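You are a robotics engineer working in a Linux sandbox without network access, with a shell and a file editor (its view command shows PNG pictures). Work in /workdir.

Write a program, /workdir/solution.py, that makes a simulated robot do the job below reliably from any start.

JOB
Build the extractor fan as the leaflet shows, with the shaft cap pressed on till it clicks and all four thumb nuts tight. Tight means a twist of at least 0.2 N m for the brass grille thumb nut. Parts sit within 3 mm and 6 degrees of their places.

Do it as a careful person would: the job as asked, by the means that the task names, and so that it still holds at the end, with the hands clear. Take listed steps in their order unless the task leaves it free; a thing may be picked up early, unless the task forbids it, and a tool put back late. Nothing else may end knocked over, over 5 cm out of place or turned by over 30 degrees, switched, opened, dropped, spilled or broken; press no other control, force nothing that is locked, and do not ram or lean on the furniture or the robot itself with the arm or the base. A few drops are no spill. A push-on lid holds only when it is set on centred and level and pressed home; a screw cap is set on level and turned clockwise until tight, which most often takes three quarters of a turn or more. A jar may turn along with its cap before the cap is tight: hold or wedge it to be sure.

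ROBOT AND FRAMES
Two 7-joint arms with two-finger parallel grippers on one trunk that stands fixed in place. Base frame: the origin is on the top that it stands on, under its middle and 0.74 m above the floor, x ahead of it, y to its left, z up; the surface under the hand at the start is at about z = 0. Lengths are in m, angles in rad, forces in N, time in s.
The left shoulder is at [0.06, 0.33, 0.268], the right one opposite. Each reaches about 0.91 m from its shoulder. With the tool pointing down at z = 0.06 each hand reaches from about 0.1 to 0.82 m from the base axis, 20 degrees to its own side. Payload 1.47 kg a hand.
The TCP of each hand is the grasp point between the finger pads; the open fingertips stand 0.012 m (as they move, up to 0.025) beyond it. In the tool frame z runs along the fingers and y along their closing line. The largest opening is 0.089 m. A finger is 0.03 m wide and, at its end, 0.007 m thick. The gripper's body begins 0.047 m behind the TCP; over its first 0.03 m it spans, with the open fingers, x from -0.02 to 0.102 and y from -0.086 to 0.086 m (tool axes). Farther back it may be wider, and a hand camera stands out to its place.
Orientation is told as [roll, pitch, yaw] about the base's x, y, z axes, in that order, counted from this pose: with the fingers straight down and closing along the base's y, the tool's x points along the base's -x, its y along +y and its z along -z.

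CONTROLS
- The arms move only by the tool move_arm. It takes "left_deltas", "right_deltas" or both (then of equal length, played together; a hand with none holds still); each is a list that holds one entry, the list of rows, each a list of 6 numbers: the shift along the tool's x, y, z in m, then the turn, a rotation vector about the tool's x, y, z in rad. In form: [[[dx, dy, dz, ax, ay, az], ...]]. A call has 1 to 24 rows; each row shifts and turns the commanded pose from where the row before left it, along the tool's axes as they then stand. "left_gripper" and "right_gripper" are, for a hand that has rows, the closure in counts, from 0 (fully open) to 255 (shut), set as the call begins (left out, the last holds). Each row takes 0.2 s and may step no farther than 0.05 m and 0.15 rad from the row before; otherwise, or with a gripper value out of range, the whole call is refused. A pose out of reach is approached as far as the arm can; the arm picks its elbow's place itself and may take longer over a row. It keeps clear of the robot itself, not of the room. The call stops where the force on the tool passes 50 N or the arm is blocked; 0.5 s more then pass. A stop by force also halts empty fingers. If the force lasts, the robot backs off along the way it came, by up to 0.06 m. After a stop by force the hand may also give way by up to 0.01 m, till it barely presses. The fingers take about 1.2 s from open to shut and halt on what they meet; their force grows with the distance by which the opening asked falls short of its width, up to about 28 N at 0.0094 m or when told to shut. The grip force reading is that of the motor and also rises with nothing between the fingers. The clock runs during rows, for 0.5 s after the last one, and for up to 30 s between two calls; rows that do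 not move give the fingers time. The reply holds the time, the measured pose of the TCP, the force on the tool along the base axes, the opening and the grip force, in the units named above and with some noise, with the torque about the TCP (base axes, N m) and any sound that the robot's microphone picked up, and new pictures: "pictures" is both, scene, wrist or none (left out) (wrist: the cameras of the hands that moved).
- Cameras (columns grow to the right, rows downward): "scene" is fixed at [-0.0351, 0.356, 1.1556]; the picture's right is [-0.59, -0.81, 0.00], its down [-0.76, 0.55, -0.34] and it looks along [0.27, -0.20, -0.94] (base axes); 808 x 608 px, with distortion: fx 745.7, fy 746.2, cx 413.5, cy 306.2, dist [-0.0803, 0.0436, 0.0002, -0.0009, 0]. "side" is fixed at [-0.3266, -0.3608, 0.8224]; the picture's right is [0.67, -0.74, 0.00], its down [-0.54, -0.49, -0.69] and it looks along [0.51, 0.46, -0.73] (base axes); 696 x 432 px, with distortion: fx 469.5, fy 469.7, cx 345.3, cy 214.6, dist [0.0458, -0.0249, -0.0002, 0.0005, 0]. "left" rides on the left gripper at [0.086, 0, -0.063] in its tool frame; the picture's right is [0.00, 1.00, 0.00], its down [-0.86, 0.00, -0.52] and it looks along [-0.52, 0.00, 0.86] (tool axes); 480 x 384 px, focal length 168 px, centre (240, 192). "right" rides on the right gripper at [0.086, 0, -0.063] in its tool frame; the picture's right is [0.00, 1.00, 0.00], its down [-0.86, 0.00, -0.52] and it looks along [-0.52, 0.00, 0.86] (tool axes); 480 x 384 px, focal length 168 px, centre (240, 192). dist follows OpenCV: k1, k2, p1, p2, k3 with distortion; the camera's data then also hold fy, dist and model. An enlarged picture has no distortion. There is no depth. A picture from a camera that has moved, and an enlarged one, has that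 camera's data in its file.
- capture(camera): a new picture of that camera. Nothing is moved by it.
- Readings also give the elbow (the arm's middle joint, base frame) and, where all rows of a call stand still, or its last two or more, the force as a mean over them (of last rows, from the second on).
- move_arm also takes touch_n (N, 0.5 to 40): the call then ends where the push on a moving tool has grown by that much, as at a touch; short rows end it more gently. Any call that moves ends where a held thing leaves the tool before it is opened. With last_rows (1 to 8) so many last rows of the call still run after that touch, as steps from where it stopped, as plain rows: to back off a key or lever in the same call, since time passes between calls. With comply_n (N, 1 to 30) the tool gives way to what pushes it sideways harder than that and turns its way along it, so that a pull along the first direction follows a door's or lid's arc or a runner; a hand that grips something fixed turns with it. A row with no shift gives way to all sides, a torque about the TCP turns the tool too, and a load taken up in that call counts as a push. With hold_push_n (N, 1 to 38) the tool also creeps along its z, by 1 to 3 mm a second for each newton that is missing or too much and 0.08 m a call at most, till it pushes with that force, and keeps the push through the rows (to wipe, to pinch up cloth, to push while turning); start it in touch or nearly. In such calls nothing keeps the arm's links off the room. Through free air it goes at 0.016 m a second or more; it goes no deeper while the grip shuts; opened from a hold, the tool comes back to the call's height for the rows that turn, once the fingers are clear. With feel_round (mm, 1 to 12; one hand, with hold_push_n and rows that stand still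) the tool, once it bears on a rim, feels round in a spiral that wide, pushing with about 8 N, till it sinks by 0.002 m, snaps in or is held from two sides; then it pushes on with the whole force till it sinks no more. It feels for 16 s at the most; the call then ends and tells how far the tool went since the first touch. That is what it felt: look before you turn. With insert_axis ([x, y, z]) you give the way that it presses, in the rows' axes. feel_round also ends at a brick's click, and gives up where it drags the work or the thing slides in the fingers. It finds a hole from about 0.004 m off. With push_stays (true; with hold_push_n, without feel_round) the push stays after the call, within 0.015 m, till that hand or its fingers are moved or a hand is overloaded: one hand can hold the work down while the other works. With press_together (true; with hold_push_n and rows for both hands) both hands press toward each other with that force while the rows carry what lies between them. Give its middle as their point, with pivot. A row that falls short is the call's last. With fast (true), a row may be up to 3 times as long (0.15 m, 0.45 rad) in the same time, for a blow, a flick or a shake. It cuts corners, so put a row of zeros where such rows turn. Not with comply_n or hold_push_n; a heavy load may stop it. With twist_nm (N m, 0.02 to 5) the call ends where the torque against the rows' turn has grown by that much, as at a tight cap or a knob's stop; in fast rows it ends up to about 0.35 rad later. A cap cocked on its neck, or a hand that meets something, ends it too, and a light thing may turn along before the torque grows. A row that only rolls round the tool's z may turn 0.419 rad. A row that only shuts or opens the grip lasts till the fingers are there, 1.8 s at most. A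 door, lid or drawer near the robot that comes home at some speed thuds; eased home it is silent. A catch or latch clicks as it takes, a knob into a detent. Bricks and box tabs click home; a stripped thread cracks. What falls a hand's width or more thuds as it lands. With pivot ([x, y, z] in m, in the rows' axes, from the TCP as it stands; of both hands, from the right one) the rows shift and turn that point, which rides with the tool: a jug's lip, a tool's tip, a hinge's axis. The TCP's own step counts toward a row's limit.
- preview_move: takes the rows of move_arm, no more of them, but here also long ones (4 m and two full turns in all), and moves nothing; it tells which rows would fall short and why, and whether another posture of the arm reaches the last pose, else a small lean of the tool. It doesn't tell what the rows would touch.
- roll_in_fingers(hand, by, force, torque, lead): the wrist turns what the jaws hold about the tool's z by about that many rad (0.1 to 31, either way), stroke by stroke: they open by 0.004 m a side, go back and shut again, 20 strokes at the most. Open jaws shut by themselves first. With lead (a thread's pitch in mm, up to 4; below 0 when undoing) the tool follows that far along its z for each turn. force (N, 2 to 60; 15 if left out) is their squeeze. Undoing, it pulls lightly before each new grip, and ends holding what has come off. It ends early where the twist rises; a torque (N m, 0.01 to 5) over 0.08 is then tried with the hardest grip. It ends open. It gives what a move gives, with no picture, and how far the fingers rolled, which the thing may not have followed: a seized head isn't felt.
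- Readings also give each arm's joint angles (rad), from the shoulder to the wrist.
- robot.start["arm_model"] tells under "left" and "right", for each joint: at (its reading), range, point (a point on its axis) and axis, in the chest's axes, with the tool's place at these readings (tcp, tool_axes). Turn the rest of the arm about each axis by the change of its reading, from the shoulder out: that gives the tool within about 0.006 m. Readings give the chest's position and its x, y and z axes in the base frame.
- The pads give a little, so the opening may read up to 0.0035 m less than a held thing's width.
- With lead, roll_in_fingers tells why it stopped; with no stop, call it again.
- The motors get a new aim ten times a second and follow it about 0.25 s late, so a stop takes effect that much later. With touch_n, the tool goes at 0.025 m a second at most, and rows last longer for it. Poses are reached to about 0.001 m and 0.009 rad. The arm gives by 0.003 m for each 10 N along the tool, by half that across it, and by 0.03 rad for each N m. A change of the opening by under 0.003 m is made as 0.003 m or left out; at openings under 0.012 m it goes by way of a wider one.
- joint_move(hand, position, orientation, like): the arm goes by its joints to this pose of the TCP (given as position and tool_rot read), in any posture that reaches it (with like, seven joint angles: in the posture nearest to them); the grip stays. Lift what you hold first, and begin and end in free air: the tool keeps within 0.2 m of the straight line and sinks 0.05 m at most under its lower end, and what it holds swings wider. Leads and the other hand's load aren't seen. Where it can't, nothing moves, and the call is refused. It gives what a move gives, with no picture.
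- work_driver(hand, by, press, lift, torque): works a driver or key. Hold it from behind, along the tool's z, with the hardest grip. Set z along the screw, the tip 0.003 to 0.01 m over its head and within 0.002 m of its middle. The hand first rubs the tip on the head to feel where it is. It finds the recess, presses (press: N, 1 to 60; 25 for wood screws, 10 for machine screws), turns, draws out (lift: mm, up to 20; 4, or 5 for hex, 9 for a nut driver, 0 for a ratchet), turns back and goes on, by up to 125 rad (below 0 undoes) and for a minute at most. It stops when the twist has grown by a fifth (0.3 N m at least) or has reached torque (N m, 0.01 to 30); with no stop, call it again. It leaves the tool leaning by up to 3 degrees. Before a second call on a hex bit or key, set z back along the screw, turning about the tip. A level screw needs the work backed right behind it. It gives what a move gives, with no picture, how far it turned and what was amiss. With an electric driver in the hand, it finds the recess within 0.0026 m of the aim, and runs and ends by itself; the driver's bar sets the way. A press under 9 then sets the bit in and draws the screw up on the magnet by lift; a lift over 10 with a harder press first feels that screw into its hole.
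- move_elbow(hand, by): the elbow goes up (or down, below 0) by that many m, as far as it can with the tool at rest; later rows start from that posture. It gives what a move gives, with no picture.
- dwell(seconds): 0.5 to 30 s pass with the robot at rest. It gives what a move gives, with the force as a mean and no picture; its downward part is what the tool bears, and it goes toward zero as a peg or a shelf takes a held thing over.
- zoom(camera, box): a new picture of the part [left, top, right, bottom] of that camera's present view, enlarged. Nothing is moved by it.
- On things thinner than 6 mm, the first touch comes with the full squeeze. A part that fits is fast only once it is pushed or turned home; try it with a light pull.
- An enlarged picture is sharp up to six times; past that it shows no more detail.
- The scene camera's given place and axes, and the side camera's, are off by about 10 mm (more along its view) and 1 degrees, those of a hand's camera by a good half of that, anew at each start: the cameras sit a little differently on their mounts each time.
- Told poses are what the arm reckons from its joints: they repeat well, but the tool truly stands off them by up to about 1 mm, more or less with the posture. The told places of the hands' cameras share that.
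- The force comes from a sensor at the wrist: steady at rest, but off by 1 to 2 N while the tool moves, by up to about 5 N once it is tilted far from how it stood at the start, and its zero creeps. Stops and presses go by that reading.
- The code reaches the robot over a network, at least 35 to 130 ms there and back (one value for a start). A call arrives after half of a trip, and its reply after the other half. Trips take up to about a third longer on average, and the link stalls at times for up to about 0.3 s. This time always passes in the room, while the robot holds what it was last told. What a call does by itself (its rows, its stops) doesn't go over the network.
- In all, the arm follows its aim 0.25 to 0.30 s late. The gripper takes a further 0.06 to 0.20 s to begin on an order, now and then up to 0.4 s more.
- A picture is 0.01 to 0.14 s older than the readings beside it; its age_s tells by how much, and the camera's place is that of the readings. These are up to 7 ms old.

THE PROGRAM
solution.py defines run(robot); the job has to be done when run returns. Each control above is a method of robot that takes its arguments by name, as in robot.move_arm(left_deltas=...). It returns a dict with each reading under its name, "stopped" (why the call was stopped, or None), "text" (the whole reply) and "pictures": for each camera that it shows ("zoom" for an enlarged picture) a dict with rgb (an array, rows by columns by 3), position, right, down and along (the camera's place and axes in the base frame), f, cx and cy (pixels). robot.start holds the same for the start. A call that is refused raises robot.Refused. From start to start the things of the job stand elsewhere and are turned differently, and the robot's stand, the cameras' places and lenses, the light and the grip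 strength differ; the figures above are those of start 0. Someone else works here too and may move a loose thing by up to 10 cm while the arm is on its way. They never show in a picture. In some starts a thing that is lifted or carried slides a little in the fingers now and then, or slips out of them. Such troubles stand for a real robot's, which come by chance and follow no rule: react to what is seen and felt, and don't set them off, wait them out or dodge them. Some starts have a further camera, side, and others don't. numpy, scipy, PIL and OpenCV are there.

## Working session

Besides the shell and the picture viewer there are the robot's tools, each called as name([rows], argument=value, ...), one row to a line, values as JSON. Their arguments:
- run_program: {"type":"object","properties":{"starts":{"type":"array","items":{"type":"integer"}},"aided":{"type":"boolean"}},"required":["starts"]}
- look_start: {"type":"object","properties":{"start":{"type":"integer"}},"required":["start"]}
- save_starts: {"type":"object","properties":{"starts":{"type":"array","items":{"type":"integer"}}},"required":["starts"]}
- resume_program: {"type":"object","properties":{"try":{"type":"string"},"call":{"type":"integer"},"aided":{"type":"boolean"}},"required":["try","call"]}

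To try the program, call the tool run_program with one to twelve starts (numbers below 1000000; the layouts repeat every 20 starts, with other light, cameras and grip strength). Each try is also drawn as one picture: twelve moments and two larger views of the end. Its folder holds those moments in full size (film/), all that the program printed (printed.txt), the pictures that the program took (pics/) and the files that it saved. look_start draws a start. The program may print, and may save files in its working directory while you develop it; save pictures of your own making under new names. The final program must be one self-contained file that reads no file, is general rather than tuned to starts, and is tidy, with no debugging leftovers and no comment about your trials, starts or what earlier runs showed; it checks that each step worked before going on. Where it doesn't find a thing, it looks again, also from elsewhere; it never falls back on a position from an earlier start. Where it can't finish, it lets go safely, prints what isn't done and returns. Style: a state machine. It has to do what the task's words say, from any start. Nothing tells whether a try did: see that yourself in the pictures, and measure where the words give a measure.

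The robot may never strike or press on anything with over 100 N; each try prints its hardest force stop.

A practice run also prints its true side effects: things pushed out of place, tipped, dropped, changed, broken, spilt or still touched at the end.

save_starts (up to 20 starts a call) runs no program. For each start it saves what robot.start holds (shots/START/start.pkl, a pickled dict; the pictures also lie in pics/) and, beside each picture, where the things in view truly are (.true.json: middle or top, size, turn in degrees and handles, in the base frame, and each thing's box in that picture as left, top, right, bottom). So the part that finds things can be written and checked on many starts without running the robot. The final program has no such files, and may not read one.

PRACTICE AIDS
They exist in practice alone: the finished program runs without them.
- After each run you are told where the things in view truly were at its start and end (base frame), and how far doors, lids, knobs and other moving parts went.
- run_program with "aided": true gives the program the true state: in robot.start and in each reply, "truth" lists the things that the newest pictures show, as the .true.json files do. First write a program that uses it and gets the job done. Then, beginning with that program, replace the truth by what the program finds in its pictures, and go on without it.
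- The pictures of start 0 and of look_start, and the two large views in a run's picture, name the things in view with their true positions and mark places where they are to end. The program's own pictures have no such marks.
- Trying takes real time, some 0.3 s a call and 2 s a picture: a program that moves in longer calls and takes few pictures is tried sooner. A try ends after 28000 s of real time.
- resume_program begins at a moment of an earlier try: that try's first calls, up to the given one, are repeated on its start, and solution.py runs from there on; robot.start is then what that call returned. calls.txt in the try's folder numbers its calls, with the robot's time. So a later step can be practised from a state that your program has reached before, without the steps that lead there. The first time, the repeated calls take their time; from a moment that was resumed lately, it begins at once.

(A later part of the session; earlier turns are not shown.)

```bash
cd /workdir && cat src/40_arm.py src/45_cell.py src/47_scout.py
```

```text
# ---------------------------------------------------------------- the arms

FULL_OPENING = 0.0888
PALM = -0.0463
CAMERA = Pose((0.086, 0, -0.063), np.array([Y, (-0.8565, 0, -0.5162), (-0.5162, 0, 0.8565)]).T)
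CAMERA_CASE = Shape(Box((0.062, -0.025, -0.10), (0.106, 0.025, -0.046)),
                    Box((0.03, -0.015, -0.15), (0.09, 0.015, -0.09)))
LINK_MARGIN = 0.012
GIVE = 0.00045          # how far the arm gives along the tool, per newton
STILL = [0.0] * 6
LOST = "left the tool"
OUT_OF_REACH = "the pose is out of its reach"


class Setback(Exception):
    """A step did not work out."""


def fingertip(opening):
    """How far beyond the TCP the fingertips stand."""
    return np.sqrt(0.055 ** 2 - (opening / 2 - 0.0089) ** 2) - 0.030


@functools.lru_cache(None)
def gripper(opening):
    tip, inner = fingertip(opening), opening / 2
    fingers = [Box((-half, side * y0, tip - z0), (half, side * (inner + thick), tip - z1))
               for half, y0, thick, z0, z1 in ((0.016, inner, 0.0095, 0, 0.022),
                                               (0.016, inner, 0.018, 0.022, 0.042),
                                               (0.02, min(inner, 0.03), 0.041, 0.042, 0.095))
               for side in (-1, 1)]
    return Shape(*fingers, Box((-0.021, -0.04, -0.08), (0.04, 0.04, PALM)),
                 Cylinder(0.08, -0.15, -0.077), Box((-0.052, -0.022, -0.12), (0, 0.022, -0.078)))


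def folded(bearing, bend, roll):
    """A posture with the upper arm upright and the hand hanging from the forearm."""
    return vec(bearing, -0.15, 0, bend, 0, 3.2 - bend, roll)


class Linkage:
    """An arm's kinematics and its bulk, as balls. A posture is a list of seven joint angles."""

    def __init__(self, start, hand):
        model = start["arm_model"][hand]
        chest = Pose(start["chest position"], np.array(start["chest axes"]).T)
        self.side = 1 if hand == "left" else -1
        self.known, self.limits = np.array(model["at"]), np.array(model["range"])
        self.pivots, self.axes = chest.out(model["point"]), unit(model["axis"] @ chest.R.T)
        self.tcp = chest @ Pose(model["tcp"], np.array(model["tool_axes"]).T)
        self.shoulder = self.pivots[0]
        balls = [(link, a + t * (b - a), r) for link, a, b, r in self.capsules()
                 for t in np.linspace(0, 1, 2 + int(norm(b - a) / 0.04))]
        self.link, self.centres, self.radii = (np.array(column) for column in zip(*balls))
        foot = flat(self.shoulder)[:2]
        self.stand = Thing(Shape(Cylinder(0.096, 0, 0.32, foot), Cylinder(0.128, 0, 0.012, foot),
                                 Box((-0.085, -0.04, 0), (0, 0.04, 0.06), Pose(np.r_[foot, 0]))))

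    def capsules(self):
        _, lateral, upper, hinge, fore, cross, flange = -self.side * self.axes
        s, e, w, f = self.pivots[[1, 3, 4, 6]]
        knee = w - 0.245 * fore
        chains = ((2, 0.048, s + 0.03 * lateral, s + 0.09 * lateral,
                   s + 0.08 * lateral + 0.09 * upper, s + 0.16 * upper),
                  (3, 0.047, s + 0.16 * upper, e + 0.035 * hinge, e - 0.08 * hinge),
                  (4, 0.045, e - 0.08 * hinge, knee - 0.07 * hinge, knee, w - 0.16 * fore),
                  (5, 0.035, w - 0.14 * fore, w - 0.06 * fore - 0.06 * cross, w - 0.06 * cross),
                  (6, 0.041, w - 0.05 * cross, w + 0.01 * cross, f - 0.12 * flange, f))
        return [(link, a, b, r) for link, r, *ends in chains for a, b in zip(ends, ends[1:])]

    def links(self, posture):
        """How each link has turned and shifted from where the model gives it."""
        turns, shifts = [np.eye(3)], [np.zeros(3)]
        for pivot, axis, by in zip(self.pivots, self.axes, posture - self.known):
            joint = turn(axis * by)
            shifts.append(shifts[-1] + turns[-1] @ (pivot - joint @ pivot))
            turns.append(turns[-1] @ joint)
        return np.array(turns), np.array(shifts)

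    def tool_at(self, posture):
        turns, shifts = self.links(posture)
        return Pose(shifts[7], turns[7]) @ self.tcp

    def balls(self, posture):
        turns, shifts = self.links(posture)
        return np.einsum("nij,nj->ni", turns[self.link], self.centres) + shifts[self.link]

    def steer(self, posture, goal, moving=np.ones(7), stride=0.15):
        """Moves the joints as little as it can to bring the tool straight to a pose."""
        for _ in range(45):
            turns, shifts = self.links(posture)
            tool = Pose(shifts[7], turns[7]) @ self.tcp
            error = np.r_[goal.p - tool.p, turn_of(goal.R @ tool.R.T)]
            if norm(error) < 3e-4:
                return posture
            axes = np.einsum("nij,nj->ni", turns[:7], self.axes)
            pivots = np.einsum("nij,nj->ni", turns[:7], self.pivots) + shifts[:7]
            J = np.hstack([np.cross(axes, tool.p - pivots), axes]).T * moving
            step = J.T @ np.linalg.solve(J @ J.T + 1e-4 * np.eye(6), error)
            posture = posture + step / max(1, np.abs(step).max() / stride)
        return None

    def allows(self, posture, spare=0.06):
        return posture is not None and bool(
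            ((posture > self.limits[:, 0] + spare) & (posture < self.limits[:, 1] - spare)).all())

    def follow(self, posture, goal):
        """The posture in which a straight move to a pose ends, or None."""
        posture = self.steer(posture, goal)
        return posture if self.allows(posture) else None

    def postures(self, goal):
        """Postures that reach a pose, with the elbow first upright and then swung aside."""
        wrist = goal.p - 0.25 * goal.axis - self.shoulder
        bearing = -self.side * np.arctan2(wrist[1], wrist[0])
        for swivel in (0, 0.7, -0.7, 1.4, -1.4):
            seed = vec(bearing - swivel, 0, swivel, 1.3, 0, 1.3, 0)
            x = goal.R[:, 0] @ self.tool_at(seed).R
            seed[6] = -self.side * np.arctan2(x[1], x[0])
            posture = self.steer(seed, goal, vec(1, 1, 0, 1, 1, 1, 1), 0.4)
            if posture is None and swivel == 0:
                return
            if posture is not None:
                posture[::2] = wrap(posture[::2])
                if self.allows(posture):
                    yield posture


def hand_at(tool, opening, load=None):
    """The things that ride with the tool; a load's pose counts from the tool."""
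    hand = [Thing(gripper(round(opening * 2, 3) / 2), tool), Thing(CAMERA_CASE, tool)]
    return hand + ([load.at(tool @ load.pose)] if load else [])


def are_alike(a, b):
    """Whether two tool poses lie over about the same spot and are turned about the same way."""
    return norm(flat(a.p - b.p)) < 0.05 and norm(a.R - b.R) < 0.6


def likeness(tool, poses):
    """How many of some poses are like a tool's; one that is only near it counts for a quarter."""
    return sum(norm(flat(pose.p - tool.p)) < 0.05 for pose in poses) / 4 + 0.75 * sum(
        are_alike(pose, tool) for pose in poses)


class Arm(Linkage):
    """An arm with its latest readings, its motions and its camera."""

    def __init__(self, robot, hand):
        super().__init__(robot.start, hand)
        self.robot, self.hand = robot, hand
        self.load, self.mount, self.gains, self.snaps = None, Pose(), np.ones(3), 0
        self.refusals = []      # the tool poses to which the robot has lately declined to go
        self.trail = deque(maxlen=12)       # the postures by which it has come
        self.read(robot.start)

    def read(self, reply):
        def reading(name):
            return np.array(reply[f"{self.hand}_{name}"], float)

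        axes = Rotation.from_euler("xyz", reading("tool_rot")).as_matrix() @ TOOL_DOWN
        self.tool, self.posture = Pose(reading("position"), axes), reading("joint angles")
        self.force, self.torque = reading("wrist_force"), reading("torque")
        self.opening = float(np.clip(reading("width"), 0, FULL_OPENING))
        self.stopped = reply.get("stopped") or ""
        self.snaps += "snap" in reply.get("text", "")
        self.fell_short = "out of reach" in reply.get("text", "")

    @property
    def held(self):
        return self.load.at(self.tool @ self.load.pose)

    @property
    def camera(self):
        return self.tool @ CAMERA @ self.mount

    def bulk(self, posture=None):
        """The arm's links and its hand as things."""
        tool = self.tool if posture is None else self.tool_at(posture)
        balls = self.balls(self.posture if posture is None else posture)
        return [Thing(Shape(Balls(balls, self.radii)))] + hand_at(tool, self.opening, self.load)

    def swept(self, run):
        return [thing for posture in run for thing in self.bulk(posture)]

    def link_room(self, posture, obstacles, enough=0.03):
        """The room that the links have, from the obstacles and from the hand and the stand."""
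        balls, radii = self.balls(posture), self.radii + LINK_MARGIN
        hand = hand_at(self.tool_at(posture), self.opening)
        inner, outer = self.link <= 3, self.link >= 5
        return min(*(thing.room(balls, radii, enough) for thing in obstacles),
                   *(thing.room(balls[inner], radii[inner], enough) for thing in hand),
                   (cdist(balls[inner], balls[outer]) - radii[inner, None] - radii[outer]).min(),
                   self.stand.room(balls[outer], radii[outer], enough))

    def room(self, posture, obstacles, enough=0.03):
        hand = hand_at(self.tool_at(posture), self.opening, self.load)
        return min(least_gap(hand, obstacles + [self.stand], enough),
                   self.link_room(posture, obstacles, enough))

    def way_is_free(self, a, b, obstacles, margin):
        """Whether the joints can go evenly from one posture to another."""
        shares = np.linspace(0, 1, 3 + int(np.abs(b - a) @ (9, 9, 6, 7, 4, 4, 2.5)))[1:-1]
        start, end = self.tool_at(a).p, self.tool_at(b).p
        for share in shares[np.argsort(np.abs(shares - 0.5))]:
            posture = a + share * (b - a)
            p = self.tool_at(posture).p
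            if (norm(p - start - share * (end - start)) > 0.15
                    or p[2] < min(start[2], end[2]) - 0.03
                    or self.room(posture, obstacles) < margin):
                return False
        return True

    def legs(self, a, b):
        """The stops on a way of the joints, so close that the tool's lean changes evenly.

        A joint move may stray far from the even way if the lean would swing out on it.
        """
        ups = np.array([Z @ self.tool_at(posture).R for posture in np.linspace(a, b, 5)])
        if norm(ups - unit(np.linspace(ups[0], ups[-1], 5)), axis=1).max() < 0.08:
            return [b]
        return self.legs(a, (a + b) / 2) + self.legs((a + b) / 2, b)

    def route(self, goal, obstacles):
        """The postures by which the arm can get to a goal posture, or None."""
        here = self.posture
        room_here, room_there = (self.room(end, obstacles) for end in (here, goal))
        if room_there < -0.002:
            return None
        stops = []
        for height in (0.26, 0.38):
            raised = [self.follow(end, tool.shifted(Z * max(height - tool.p[2], 0)))
                      for end in (here, goal) for tool in [self.tool_at(end)]]
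            stops += [posture for posture in raised if posture is not None]
        for share, bend in ((0.5, 1.5), (0.25, 2.3), (0.75, 2.3), (0.5, 2.3)):
            mid = here + share * (goal - here)
            stops.append(vec(mid[0] + mid[2], -0.35, 0, bend, 0, 1.2, mid[6]))
        stops += [folded(bearing, 1.6, end[6]) for bearing in (0.15, 0.7) for end in (here, goal)]
        stops += [folded(end[0] + end[2], 0.9, end[6]) for end in (here, goal)]
        margin = min(0.015, room_here - 0.003, room_there - 0.003)
        path = self.thread(goal, stops, obstacles, margin)
        if not path:
            path = self.thread(goal, stops + list(self.trail), obstacles, min(margin, 0.006))
        return path and [stop for a, b in zip(path, path[1:]) for stop in self.legs(a, b)]

    def thread(self, goal, stops, obstacles, margin):
        """A free way to a goal posture by as few of some stops as may be, or None."""
        if self.way_is_free(self.posture, goal, obstacles, margin):
            return [self.posture, goal]
        paths = [[self.posture]]
        unreached = {i: stop for i, stop in enumerate(stops) if self.room(stop, obstacles) > margin}
        for path in paths:
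            for i, stop in list(unreached.items()):
                if self.way_is_free(path[-1], stop, obstacles, margin):
                    if self.way_is_free(stop, goal, obstacles, margin):
                        return path + [stop, goal]
                    paths.append(path + [unreached.pop(i)])
        return None

    def crowding(self, tool):
        """How far a hand reaches into the room that the robot keeps free round its shoulders."""
        shoulders = self.shoulder[:2] * [[1, 1], [1, -1]]
        apart = cdist(shoulders, tool.out([CAMERA.p, -0.05 * Z])[:, :2])
        return np.maximum((0.106, 0.143) - apart, 0).sum()

    def swing(self, posture, tool):
        angles = Rotation.from_matrix(tool.R @ TOOL_DOWN).as_euler("xyz")
        self.read(self.robot.joint_move(hand=self.hand, position=tool.p.tolist(),
                                        orientation=angles.tolist(), like=posture.tolist()))
        if not self.stopped:
            self.trail.append(self.posture)

    def play(self, rows, opening=None, **options):
        if opening is not None:
            options[f"{self.hand}_gripper"] = int(round(255 * (1 - opening / FULL_OPENING)))
        rows = [[float(v) for v in row] for row in rows]
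        self.read(self.robot.move_arm(**{f"{self.hand}_deltas": [rows]}, **options))

    def grip(self, opening):
        self.play([STILL], opening)

    def line(self, goal, step=0.04, **options):
        """Moves the tool straight to a pose; tells whether nothing stopped it."""
        start = self.tool
        count = 1 + int(max(norm(goal.p - start.p) / step, start.turn_to(goal) / 0.12))
        poses = [start.towards(goal, i / count) for i in range(count + 1)]
        rows = [np.r_[a.into(b.p), turn_of(a.R.T @ b.R)] for a, b in zip(poses, poses[1:])]
        for first in range(0, count, 24):
            self.play(rows[first:first + 24], **options)
            if self.stopped:
                return False
        if self.fell_short and norm(goal.p - self.tool.p) > 0.003:
            self.refusals += [goal] * 2
            self.stopped = OUT_OF_REACH
        return not self.stopped

    def move(self, goal, **options):
        if not self.line(goal, **options):
            raise Setback(f"the {self.hand} hand was stopped: {self.stopped}")

    def touch(self, goal, force=4):
        """Moves straight to a pose, or till something is felt; gives the distance left."""
        self.line(goal, 0.005, touch_n=force)
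        if LOST in self.stopped and self.load:
            raise Setback(f"the {self.load.kind.name} has left the fingers")
< truncated lines 306-541 >
...       self.active = arm
            why = arm.stopped
            if why and LOST not in why:
                arm.refusals += [tool] * 4
                arm.swing(*before)
            if why:
                raise Setback(f"the {arm.hand} arm was stopped on its way: {why}")
        return route is not None

    def refuges(self, arm, things):
        """The postures in which an arm can rest clear of some things: (posture, tool)."""
        rolls = arm.posture[6], np.copysign(2, arm.posture[6])
        postures = [folded(bearing, bend, roll) for bearing in np.arange(-1.75, 1.8, 0.35)
                    for bend in (1.5, 0.8) for roll in rolls]
        postures.sort(key=lambda posture: 2 * abs(posture[0] + 0.35) + norm(posture - arm.posture))
        obstacles = self.obstacles(arm)
        return ((posture, arm.tool_at(posture)) for posture in postures
                if are_apart(things, arm.bulk(posture)) and arm.room(posture, obstacles) > 0.012)

    def park(self, arm, things):
        refuges = itertools.islice(self.refuges(arm, things), 5)
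        return any(self.travel(arm, *refuge) for refuge in refuges)

    def can_make_way(self, arm, run):
        """Whether the other arm can be clear of an arm's run."""
        idle, swept = self.other(arm), arm.swept(run)
        return are_apart(swept, idle.bulk()) or any(self.refuges(idle, swept))

    def go(self, arm, run, tool):
        """Takes an arm to the first posture of a run, with the other arm clear of all of it."""
        idle, swept = self.other(arm), arm.swept(run)
        if are_apart(swept, idle.bulk()) and self.travel(arm, run[0], tool):
            return True
        for backing_off in (False, True):
            if backing_off and not (any(self.refuges(idle, swept)) and self.park(arm, idle.bulk())):
                break
            for posture, parked in itertools.islice(self.refuges(idle, swept), 4):
                if (arm.route(run[0], self.obstacles(arm) + idle.bulk(posture))
                        and self.travel(idle, posture, parked) and self.travel(arm, run[0], tool)):
                    return True
        return False

    def covers(self, but=None, looking=None):
        """What may hide things from a camera; looking is the arm that bears the camera."""
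        covers = self.bench.fixtures + self.bench.fan() + self.bench.loose
        for arm in self.arms:
            covers += [arm.stand] + [thing for thing in arm.bulk()
                                     if arm is not looking or thing.shape is not CAMERA_CASE]
        return [thing for thing in covers if thing is not but]

    def view(self, arm, point=None, radius=None):
        return View(arm.picture(point, radius), arm.mount, self.covers(looking=arm), arm.gains)

    def visit(self, point, distance, shunned=()):
        """Brings a hand to where its camera sees a point, but not to a shunned pose."""
        def cost(choice):
            arm, tool, pitch = choice
            return (2 * pitch + 0.15 * arm.tool.turn_to(tool) + 0.3 * (arm is not self.active)
                    + 3 * abs(norm(flat(tool.p - arm.shoulder)) - 0.35))

        choices = [(arm, Pose(point - distance * axes[:, 2], axes), pitch)
                   for arm in self.arms for pitch in (0, 0.4, 0.8) for yaw in around(12)
                   for axes in [pointing_down(yaw, pitch)]]
        for arm, tool, _ in sorted(choices, key=cost):
            eye, hand = (tool @ CAMERA).p, hand_at(tool, arm.opening)
            obstacles = self.obstacles(arm)
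            sight = point + np.linspace(0.03, distance, 20)[:, None] * unit(eye - point)
            if (any(norm(eye - (pose @ CAMERA).p) < 0.08 for pose in shunned)
                    or min(thing.room(sight) for thing in obstacles + [arm.stand]) < 0.004
                    or least_gap(hand, obstacles + [arm.stand]) < 0.02
                    or least_gap(hand, [self.other(arm).stand], 0.09) < 0.08):
                continue
            run = self.reach(arm, [tool], obstacles, 0.005)
            if run and arm.bulk(run[0])[0].room(sight) > 0.01 and self.go(arm, run, tool):
                return arm
        return None

    def locate_frame(self):
        """Finds the frame roughly, in the first pictures or else in new ones."""
        def views():
            for name, picture in self.robot.start["pictures"].items():
                arm = next((arm for arm in self.arms if arm.hand == name), None)
                yield View(picture, covers=self.covers(looking=arm))
            for y in (0.0, 0.2, -0.2):
                arm = self.visit(vec(0.3, y, 0.17), 0.17)
                if arm:
                    yield self.view(arm)
                yield View(self.robot.capture(camera="scene")["pictures"]["scene"],
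                           covers=self.covers())

        for view in views():
            fit = find_frame(view)
            if fit.score > FRAME_SCORE and view.share_shown(fit.thing) > 0.5:
                return self.bench.lay_out(fit.thing.pose)
        raise Setback("the fan's frame is nowhere to be seen")

    def calibrate(self, arm):
        """Looks at the frame from all sides to learn where the hand's camera truly sits."""
        frame, sightings = self.bench.frame, []
        plans = []
        for i, yaw in enumerate(around(6)):
            tool = Pose(frame.p + Z * (0.21, 0.26)[i % 2] + 0.02 * heading(yaw), pointing_down(yaw))
            run = self.reach(arm, [tool], self.obstacles(arm))
            if run and arm.room(run[0], self.obstacles(arm)) > 0.005:
                plans.append((run, tool))
        towards = -np.sign(arm.posture[6])
        for run, tool in sorted(plans, key=lambda plan: towards * plan[0][0][6]):
            if not self.go(arm, run, tool):
                continue
            view = self.view(arm, frame.p + Z * PLATE_TOP, 0.12).without(is_frame)
            fit = find_frame(view)
            if fit.score > FRAME_SCORE and norm(fit.thing.pose.p - frame.p) < 0.08:
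                sightings.append((view, fit))
        if len(sightings) < 3:
            raise Setback(f"the {arm.hand} camera does not show the frame")
        mount, frame, miss = calibrate(sightings, arm.mount)
        if miss > 2.5:
            raise Setback(f"the {arm.hand} camera's pictures of the frame disagree")
        arm.mount = mount
        self.bench.lay_out(frame)
        floor = Patch(self.view(arm), self.bench.frame.p, 0.005, 0.25)
        points = self.bench.origin.into(floor.points[floor.seen])
        grey = np.exp(np.median(floor.log[floor.seen][MAT.distance(points - Z * 0.01) < -0.005], 0))
        arm.gains = grey.mean() / grey
# ---------------------------------------------------------------- keeping track of the parts

FAN_LEVELS = MAT_TOP + vec(0.013, PLATE_TOP, 0.065, 0.1, 0.129)


class Scout(Cell):
    """A cell that finds the loose parts with its hand cameras."""

    def close_up(self, arm, thing):
        """An enlarged view of a loose part, or of where one may be."""
        view = self.view(arm, thing.middle, 1.3 * thing.shape.radius + 0.012)
        return view.without(lambda cover: cover.kind is thing.kind and overlap(cover, thing))

    def enter(self, view, fit):
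        bench = self.bench
        thing = set_straight(view, right_way_round(view, fit), bench.floor, bench.fan(),
                             (0, MAT_TOP, *FAN_LEVELS))
        bench.note(thing)
        return thing

    def refit(self, arm, thing):
        """Looks closely at a known part; gives it as it lies now, or None if it is not there."""
        view = self.close_up(arm, thing)
        self.bench.forget(thing)
        fit = fit_part(view, thing, 0.002)
        plain = fit.score > 0.86 and view.share_shown(fit.thing) > 0.35
        if not plain and (fit.score < 0.8 or not is_there(view, fit)):
            seed = view.on_level(view.project(thing.middle), thing.foot)
            fit = recognise(view, thing.kind, seed)
        if not fit and thing.foot > MAT_TOP + 0.004:
            self.bench.doubt(thing)
        return self.enter(view, fit) if fit else None

    def examine(self, arm, kind, seed, levels):
        """Looks closely at a patch of a part's colour, which may lie on any of the levels."""
        eye = arm.camera.p
        spots = [eye + (seed - eye) * (eye[2] - level) / (eye[2] - seed[2]) for level in levels]
        view = self.close_up(arm, kind.at(Pose(spots[0] - flat(kind.shape.centre))))
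        fits = [fit for spot in spots for fit in [recognise(view, kind, spot)] if fit]
        fits = [fit for fit in fits if self.bench.can_hold(fit.thing)]
        return self.enter(view, max(fits, key=lambda fit: fit.score)) if fits else None

    def scan(self, arm, astray=None):
        """Updates the loose parts in a hand camera's view; astray may also lie on the fan."""
        bench, view = self.bench, self.view(arm)
        eye = view.camera.p
        sight = min(1.25 * eye[2], 0.36)
        for thing in bench.loose:
            alone = view.without(lambda cover: cover is thing)
            if (norm(flat(thing.middle - eye)) < sight and alone.share_shown(thing) > 0.8 and
                    Patch.of_part(alone, thing.middle, thing.kind).colour_share(thing) < 0.1):
                self.refit(arm, thing)
        view.covers, fan = self.covers(looking=arm), bench.fan()
        bare = view.without(
            lambda cover: is_frame(cover) or cover.kind and cover not in bench.loose)
        floor = Patch(bare, flat(eye) + Z * MAT_TOP / 2, 0.002, sight)
        behind = [floor.behind(thing, 0.003) for thing in fan]
        on_fan = np.any(behind, axis=0) | floor.behind(Thing(FRAME, bench.frame))
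        free = cv2.erode(floor.seen.astype(np.uint8), np.ones((3, 3))) > 0
        free &= bench.on_top(floor.points) & (norm(floor.points - floor.centre, axis=2) < sight)
        for kind in sorted(LEAFLET_ORDER, key=lambda kind: -kind.blot):
            areas = [(free & ~on_fan, [MAT_TOP / 2])] if bench.unfitted(kind) else []
            if kind is astray:
                alike = [cells for thing, cells in zip(fan, behind)
                         if thing.kind and thing.kind.colour == kind.colour]
                areas.append((floor.seen & on_fan & ~np.any(alike, axis=0), FAN_LEVELS))
            for area, levels in areas:
                for seed in floor.seeds(kind, area)[:8]:
                    if not any(thing.hides(eye, seed[None], 0.003)[0] for thing in bench.loose):
                        self.examine(arm, kind, seed, levels)
        return lambda points: view.shows(points) & (norm(flat(points - eye), axis=1) < 0.85 * sight)

    def search(self, done, near, astray=None, looks=24):
        """Looks over the bench, from a point outwards, till done() holds; tells if it does."""
        grid = np.stack(np.meshgrid(np.arange(-0.33, 0.3, 0.025), np.arange(-0.6, 0.61, 0.025),
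                                    [MAT_TOP]), -1).reshape(-1, 3)
        spots = self.bench.origin.out(grid)
        for thing in self.bench.fixtures + [arm.stand for arm in self.arms]:
            spots = spots[thing.shape.distance(thing.pose.into(spots)) > 0.015]
        hope = np.exp(-norm(flat(spots - near), axis=1) / 0.25)
        apart, used = cdist(spots, spots), []
        for _ in range(looks):
            if done():
                break
            best = np.argmax(np.exp(-(apart / 0.12) ** 2) @ hope * hope)
            arm = self.visit(spots[best], 0.25, used)
            if arm:
                used.append(arm.tool)
                shows = self.scan(arm, astray)
                hope[np.all([shows(spots + 0.015 * d) for d in (X, Y, -X, -Y)], 0)] *= 0.03
            hope[apart[best] < 0.04] *= 0.3
        return done()

    def survey(self, arm):
        return self.view(arm, self.bench.frame.p + Z * 0.08, 0.13)

    def locate_fan(self, views):
        """Updates where the frame stands, as it has some play, and where the shaft is."""
        def fit_from(pose, kind, reach, free):
            """Fits the frame, or a part on it; gives the score and the frame's pose."""
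            seat = Pose(Z * kind.seat) if kind else Pose()
            plain = [view.without(lambda cover: cover.kind is kind if kind else is_frame(cover))
                     for view in views]
            thing = kind.at(pose @ seat) if kind else Thing(FRAME, pose)
            fit = fit_edges(plain, thing, free, reach)
            return fit.score, fit.thing.pose @ seat.inv()

        def level(pose):
            return upright(flat(pose.p) + Z * MAT_TOP, pose.yaw)

        bench = self.bench
        guide = None if bench.unfitted(GRILLE) else GRILLE      # it hides most of the frame
        play = leeway((0.0015, 0.0015, 0.0007), (0, 0, 0.015))
        score, frame = max((fit_from(level(pose), guide, reach, play)
                            for pose, reach in ((bench.frame, 0.002), (bench.origin, 0.0035))),
                           key=lambda fit: fit[0])
        if score < 0.75 or bench.frame.tilt > 0.01:     # it may have ridden up on the jig
            _, rough = fit_from(bench.frame, guide, 0.012, leeway((0.006, 0.006, 0.003), 0.04))
            better, astray = fit_from(rough, guide, 0.002, leeway(0.002, 0.015))
            if better > max(score + 0.05, 0.7) and astray.tilt > 0.02:
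                score, frame = better, astray
        if score > 0.5 and guide:
            bench.frame = frame
            score, frame = fit_from(frame, None, 0.0008, leeway((0.0004, 0.0004, 0), (0, 0, 0.003)))
        if score > 0.5:
            bench.frame = frame
        if bench.fitted and bench.fitted[-1].kind in (MOTOR, IMPELLER):
            host = bench.fan()[-1]
            fit = fit_edges([view.without(lambda cover: cover.kind is host.kind) for view in views],
                            host, leeway((0.001, 0.001, 0), (0, 0, 0.03)), 0.002)
            if fit.score > 0.5:
                bench.fitted[-1] = host.at(bench.frame.inv() @ fit.thing.pose)

    def see_on_fan(self, arm, guesses):
        """Looks for a part at about one of some poses on the fan; gives it as it is, or None."""
        kind, point = guesses[0].kind, (guesses[0].middle + guesses[-1].middle) / 2
        for stale in self.bench.lying(kind):
            if norm(flat(stale.middle - point)) < 0.01:
                self.bench.forget(stale)
        spread = norm(point - guesses[0].middle)
        view = self.view(arm, point, 1.3 * kind.shape.radius + 0.012 + spread)
        plain = view.without(lambda cover: is_frame(cover) and kind.count == 1)
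        free = leeway((0.001, 0.001, 0.002), (0.02, 0.02, 0.06))
        fit = max((fit_edges([plain], guess, free, 0.003) for guess in guesses),
                  key=lambda fit: fit.score)
        if fit.score < (0.8 if kind is GROMMET else kind.score - 0.12):
            return None
        views = [self.survey(arm), view]
        for view in views:
            view.covers.append(fit.thing)
        self.locate_fan(views)
        return fit.thing
```

```bash
cd /workdir && cat src/00_head.py src/20_parts.py; cat /tmp/t17.py; cat dev/ed.py dev/mk.sh dev/lib.py
```

```text
"""Builds the extractor fan that the leaflet shows.

The hand cameras are calibrated on the fan's frame, the bench is searched for the parts, and a
state machine (class Job) then picks, fits and checks them one by one in the leaflet's order.
Lengths are in m, angles in rad, forces in N. A part's origin is the middle of its underside.
"""

import copy
import enum
import functools
import heapq
import itertools
from collections import deque, namedtuple
from dataclasses import dataclass

import cv2
import numpy as np
from numpy.lib.stride_tricks import sliding_window_view
from scipy.optimize import least_squares
from scipy.spatial.distance import cdist
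from scipy.spatial.transform import Rotation
# ---------------------------------------------------------------- the fan and the bench

STUDS = [vec(a, b, 0) * 0.058 for a, b in ((1, 1), (-1, -1), (-1, 1), (1, -1))]
MAT_TOP = 0.009
PLATE_TOP = 0.036       # this and all heights of the build count from the frame's underside
STUD_TIP = 0.142
SHAFT_TIP = 0.111
LEAD = 0.001            # of the studs' thread


@dataclass(eq=False)
class Kind:
    """One sort of part: its shape (main body first), its look, how it is held, where it goes."""

    name: str
    shape: Shape
    colour: str
    blot: float             # radius of its patch of colour
    score: float            # the share of its outline that a picture must bear out
    leans: tuple            # the leans in which it may be found lying
    width: float            # across the fingers
    tips: float             # height of the fingertips on the part, in a straight grip
    pinch: float            # height of the middle of what the pads bear on
    seat: float             # its height in the finished fan
    entry: float            # its height where it first meets what it slips on to
    short: float = 0.0      # how far above its seat it is let go
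    sides: int = 0          # the ways in which it can be gripped and fitted; 0 if it is round
    repeats: int = 0        # how often its look repeats in a turn; 0 if it is round
    count: int = 1
    gives: float = 0.0      # by how much the grip squashes it
    settles: float = 0.15   # the lean from which it falls back upright
    either_end: bool = False

    def at(self, pose):
        return Thing(self.shape, pose, self)

    def attitudes(self):
        """The ways in which it may lie, closely enough spaced for a fit to start from."""
        step = np.clip(0.007 / self.shape.radius, 0.12, 0.4)
        yaws = [0]
        if self.repeats:
            yaws = around(1 + int(2 * np.pi / self.repeats / step)) / self.repeats
        return [turn(lean * heading(towards)) @ turn(Z * yaw) for lean in self.leans
                for towards in around(1 + int(2 * np.pi * np.sin(lean) / step)) for yaw in yaws]


def spoke(a):
    return Pose(R=turn(Z * a))


def blade(a):
    return Box((0.011, -0.0103, -0.0005), (0.047, 0.0103, 0.0005),
               Pose(Z * 0.007, turn(Z * (a - np.pi / 2)) @ turn(X * 0.387)))


FRAME = Shape(
    Box((-0.075, -0.075, PLATE_TOP - 0.004), (0.075, 0.075, PLATE_TOP)), Mouth(0.102, PLATE_TOP),
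    *[Cylinder(0.006, PLATE_TOP, STUD_TIP - 0.0012, s, (False, False)) for s in STUDS],
    *[Mouth(0.0036, STUD_TIP, s) for s in STUDS])
FRAME_BULK = Shape(     # the plate, the duct under it, the jig's four blocks and the studs
    *[Box((0.051, -0.075, PLATE_TOP - 0.005), (0.075, 0.075, PLATE_TOP), spoke(a))
      for a in around(4)],
    *[Box((0.051, -0.02, 0), (0.06, 0.02, PLATE_TOP), spoke(a + np.pi / 4)) for a in around(4)],
    *[Box((0.051, -0.026, 0), (0.0885, 0.026, PLATE_TOP), spoke(a)) for a in around(4)],
    *[Cylinder(0.006, PLATE_TOP, STUD_TIP, s) for s in STUDS])

ANY_LEAN = (0, 0.4, 0.8, 1.2, np.pi / 2, 2.2, np.pi)
FLAP = Kind(
    "flap", Shape(Cylinder(0.098, 0, 0.003),
                  Box((-0.0058, -0.0166, 0.003), (0.0058, 0.0166, 0.0202))),
    "red", blot=0.045, score=0.66, leans=(0,), width=0.012, tips=0.006, pinch=0.014,
    seat=0.010, entry=PLATE_TOP, sides=2, repeats=2)
GROMMET = Kind(
    "grommet", Shape(Cylinder(0.016, 0, 0.012), Mouth(0.007, 0), Mouth(0.007, 0.012)),
    "black", blot=0.008, score=0.78, leans=ANY_LEAN[:5], width=0.016, tips=0.0025, pinch=0.006,
    seat=PLATE_TOP, entry=STUD_TIP, short=0.045, count=4, gives=0.004, settles=0.45,
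    either_end=True)
MOTOR = Kind(
    "motor", Shape(Cylinder(0.044, 0, 0.0366), Cylinder(0.038, 0.0366, 0.042, rims=(False, True)),
                   Cylinder(0.006, 0.042, 0.0738, rims=(False, False)), Mouth(0.0036, 0.075),
                   *[Box((0.02, -0.0048, 0.012), (0.075, 0.0048, 0.016), spoke(a + np.pi / 4))
                     for a in around(4)],
                   *[Cylinder(0.0172, 0.012, 0.016, s) for s in STUDS],
                   *[Mouth(0.0087, 0.016, s) for s in STUDS]),
    "blue", blot=0.022, score=0.62, leans=(0, 0.22), width=0.044, tips=0.019, pinch=0.029,
    seat=PLATE_TOP, entry=STUD_TIP - 0.012, sides=4, repeats=4)
IMPELLER = Kind(
    "impeller", Shape(Cylinder(0.026, 0, 0.0262), Mouth(0.0078, 0), Mouth(0.0078, 0.0262),
                      *[blade(a) for a in around(7)]),
    "yellow", blot=0.038, score=0.7, leans=(0, np.pi), width=0.026, tips=0.016, pinch=0.021,
    seat=0.078, entry=SHAFT_TIP, short=0.024, repeats=7)
CAP = Kind(
    "cap", Shape(Cylinder(0.018, 0, 0.012), Dome(0.018, 0.012, 0.003), Mouth(0.007, 0)),
    "green", blot=0.009, score=0.74, leans=ANY_LEAN, width=0.018, tips=0.004, pinch=0.007,
    seat=0.105, entry=SHAFT_TIP, settles=0.4)
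SLEEVE = Kind(
    "sleeve", Shape(Cylinder(0.013, 0, 0.072), Mouth(0.007, 0), Mouth(0.007, 0.072)),
    "cream", blot=0.007, score=0.78, leans=(0, np.pi / 2), width=0.013, tips=0.047, pinch=0.058,
    seat=0.052, entry=STUD_TIP, count=4, settles=0.0, either_end=True)
GRILLE = Kind(
    "grille", Shape(Box((-0.075, -0.075, 0), (0.075, 0.075, 0.005)),
                    Box((-0.0168, -0.0168, 0.005), (0.0168, 0.0168, 0.0195)),
                    *[Mouth(0.0078, 0.005, s) for s in STUDS]),
    "white", blot=0.07, score=0.68, leans=(0,), width=0.034, tips=0.007, pinch=0.013,
    seat=0.124, entry=STUD_TIP, sides=4, repeats=4)
NUT = Kind(
    "nut", Shape(Cylinder(0.0254, 0.004, 0.014), Cylinder(0.014, 0, 0.004),
                 Mouth(0.007, 0), Mouth(0.0079, 0.014)),
    "yellow", blot=0.012, score=0.75, leans=ANY_LEAN, width=0.025, tips=0.004, pinch=0.009,
    seat=0.129, entry=STUD_TIP, short=0.006, count=4, settles=0.35)
LEAFLET_ORDER = (FLAP, GROMMET, MOTOR, IMPELLER, CAP, SLEEVE, GRILLE, NUT)
PRESS_FITS = (IMPELLER, CAP)
FASTENERS = (*PRESS_FITS, NUT)
PEG = Shape(Cylinder(0.007, 0, 0.025))      # a sleeve stands on one

# The bench's fixtures, counted from the point of its top under the frame.
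MAT = Box((-0.135, -0.39, -0.02), (0.195, 0.39, MAT_TOP))
TOP = Box((-0.405, -0.68, -0.04), (0.405, 0.68, 0))
WALLS = (Box((0.405, -1, -0.1), (0.7, 1, 1.5)), Box((-0.8, 0.687, -0.1), (0.5, 1, 1.5)),
         Box((-0.8, -1, -0.1), (0.5, -0.687, 1.5)))
LEAFLET = [Box((0, -half, 0), (depth, half, 0.3), Pose(X * 0.21, turn(Y * 0.5)))
           for half, depth in ((0.215, 0.016), (0.14, 0.17))]       # the board and its prop
MAST = Shape(Cylinder(0.095, 0, 0.08), Box((-0.11, -0.028, 0.07), (0.065, 0.028, 0.115)),
             Box((-0.02, -0.02, 0), (0.02, 0.02, 1.0), Pose((-0.012, 0, 0.11), turn(Y * -0.25))))
exec(open('dev/lib.py').read())
import glob,os,sys
def merit(v,f): return (edge_marks([v],f.thing)-0.55).sum()
def flip(v,f):
    t=f.thing
    return fit_part(v,t.at(t.pose.turned(np.pi*t.pose.R[:,0],t.pose.out(Z*0.009))),0.002)
rows=[]
for d in sorted(glob.glob('runs/02[89]_start*')+glob.glob('runs/024_start1003')+glob.glob('runs/022_start81')+glob.glob('runs/021_start62')):
    run=os.path.basename(d)
    if not os.path.exists(d+'/rec.pkl'): continue
    for name in ('recognise','grip','see_on_fan'):
        for r in records(run,name):
            f=r[3]
            if not f or f.thing.kind is not NUT or f.score<0.8: continue
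            v=r[2][0] if name=='recognise' else r[2][0][0]
            if name=='recognise' and f.thing.foot>0.015: continue
            g=flip(v,f); a,b=merit(v,f),merit(v,g)
            rows.append((b/a,run[4:]+run[:3],name,f.thing.pose.p.round(3),round(f.thing.pose.tilt,2),round(f.score,2),round(g.score,2),round(a,1),round(b,1)))
rows.sort(key=lambda r:-r[0])
print(len(rows))
for r in rows[:40]: print('%.2f'%r[0],*r[1:])
for name in ('recognise','grip','see_on_fan'): print(name,np.percentile([r[0] for r in rows if r[2]==name and '029' not in r[1]],[50,90,99]))
def sub(f,a,b,n=1):
    f='/workdir/src/'+f if not f.startswith('/') else f
    s=open(f).read(); assert s.count(a)>=1,(f,a); assert n!=1 or s.count(a)==1,('many',f,a); open(f,'w').write(s.replace(a,b))
def block(f,a,b,new):
    f='/workdir/src/'+f; s=open(f).read(); i=s.index(a); j=s.index(b,i+1) if b else len(s); open(f,'w').write(s[:i]+new+s[j:])
#!/bin/bash
cd /workdir; python3 - "$@" <<'P'
import glob,sys
fs=sorted(glob.glob('src/*.py'))+sys.argv[1:]
s='\n\n'.join(open(f).read() for f in fs)
compile(s,'solution.py','exec'); open('solution.py','w').write(s)
P
import glob,sys,os,pickle,json,time
_src=''.join(open(f).read()+'\n\n' for f in sorted(glob.glob('/workdir/src/*.py')))
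open('/tmp/_all.py','w').write(_src)
exec(compile(_src,'/tmp/_all.py','exec'))
from PIL import Image
sys.path.insert(0,'/workdir/dev')
from mont import mont
np.set_printoptions(precision=4,suppress=True,linewidth=200)
def draw(v,things,scale=2,text='',gamma=0.7,spacing=5):
    im=cv2.resize(v.rgb,None,fx=scale,fy=scale,interpolation=cv2.INTER_CUBIC)
    im=np.clip(255*(im/255.)**gamma,0,255).astype('u1')
    for t in things:
        for u in v.project(v.outline(t,spacing)[0]):
            cv2.circle(im,tuple(np.round(((u+0.5)*scale-0.5)*8).astype(int).tolist()),10,(255,0,255),-1,cv2.LINE_AA,3)
    if text: cv2.putText(im,text,(5,16*scale),0,0.5*scale,(0,255,255),scale)
    return im
def dimfit(make,x0,steps,reaches=(12,8,6,4,3,2,2,1.5,1.5),free=None,verbose=True):
    """make(x)-> list of (view,thing). reach in px."""
    from scipy.spatial import cKDTree
    x=np.array(x0,float); free=list(range(len(x))) if free is None else free
    for reach in reaches:
        obs=[]
        for v,t in make(x):
            P,T=v.outline(t)
            if len(P)<4: obs.append(None); continue
            px=v.pixel(t.middle); n,off,w=v.find_edges(P,T,reach*px)
            obs.append((P,n,off/px,w,t.pose.into(P),T@t.pose.R,px,v.camera))
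        def res(x):
            out=[]
            for (v,t),o in zip(make(x),obs):
                if o is None: continue
                al=t.shape.edges(t.pose.into(v.camera.p),o[6])
                _,i=cKDTree(np.hstack([al[:,:3],al[:,3:]*0.02])).query(np.hstack([o[4],o[5]*0.02]))
                a=al[i]; P=a[:,:3]+a[:,3:]*((o[4]-a[:,:3])*a[:,3:]).sum(1,keepdims=True)
                P=o[7].out(v.camera.into(t.pose.out(P)))
                out.append(((P-o[0])*o[1]).sum(1)/o[6])
            return np.concatenate(out)
        E=np.eye(len(x))
        J=np.stack([(res(x+E[k]*steps[k])-res(x-E[k]*steps[k]))/(2*steps[k]) for k in free],1)
        off=np.concatenate([o[2] for o in obs if o]); w=np.concatenate([o[3] for o in obs if o]); d=np.zeros(len(free))
        for it in range(6):
            r=off-J@d; W=w/(1+(r/(reach/3))**2)**(1 if it else 0.3)
            A=J.T@(J*W[:,None])+np.diag(1/(np.array(steps)[free]*20)**2); d=np.linalg.solve(A,J.T@(W*off))
        x[free]+=d
    if verbose: print('rms',np.sqrt((W*r*r).sum()/W.sum()).round(2),'inl',(w*(abs(r)<1)).mean().round(2),len(r))
    return x
def start(s): return pickle.load(open(f'/workdir/shots/{s}/start.pkl','rb'))
def truth(s): return json.load(open(f'/workdir/shots/{s}/pics/000_scene.true.json'))['things']
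def frame_xy(s):
    T=[]
    for c in ('scene','side','left','right'):
        f=f'/workdir/shots/{s}/pics/000_{c}.true.json'
        if os.path.exists(f): T+=json.load(open(f))['things']
    sl=np.unique(np.array([t['centre'] for t in T if 'sleeve' in t['name']]),axis=0)
    return np.r_[(sl.min(0)+sl.max(0))[:2]/2+[0.055,0],0]
class _U(pickle.Unpickler):
    def persistent_load(s,p):
        G=globals()
        if p[0]=='g': return G[p[1]]
        if p[0]=='s': return G[p[1]].shape
        if p[0]=='n': return G[p[1]](*p[2])
        if p[0]=='v':
            v=View.__new__(View); v.__dict__.update(p[2]); v.rgb=cv2.imdecode(p[1],1); v.tone=cv2.GaussianBlur((v.rgb*v.gains).astype('f4'),(0,0),0.8); return v
        o=G[p[1]].__new__(G[p[1]]); o.__dict__.update(p[2]); return o
def records(pattern,name=None):
    for p in sorted(glob.glob(f'/workdir/runs/{pattern}/rec.pkl')):
        f=open(p,'rb')
        while True:
            try: r=_U(f).load()
            except (EOFError,pickle.UnpicklingError): break
            if name is None or r[0]==name: yield (p.split('/')[-2],*r)
```

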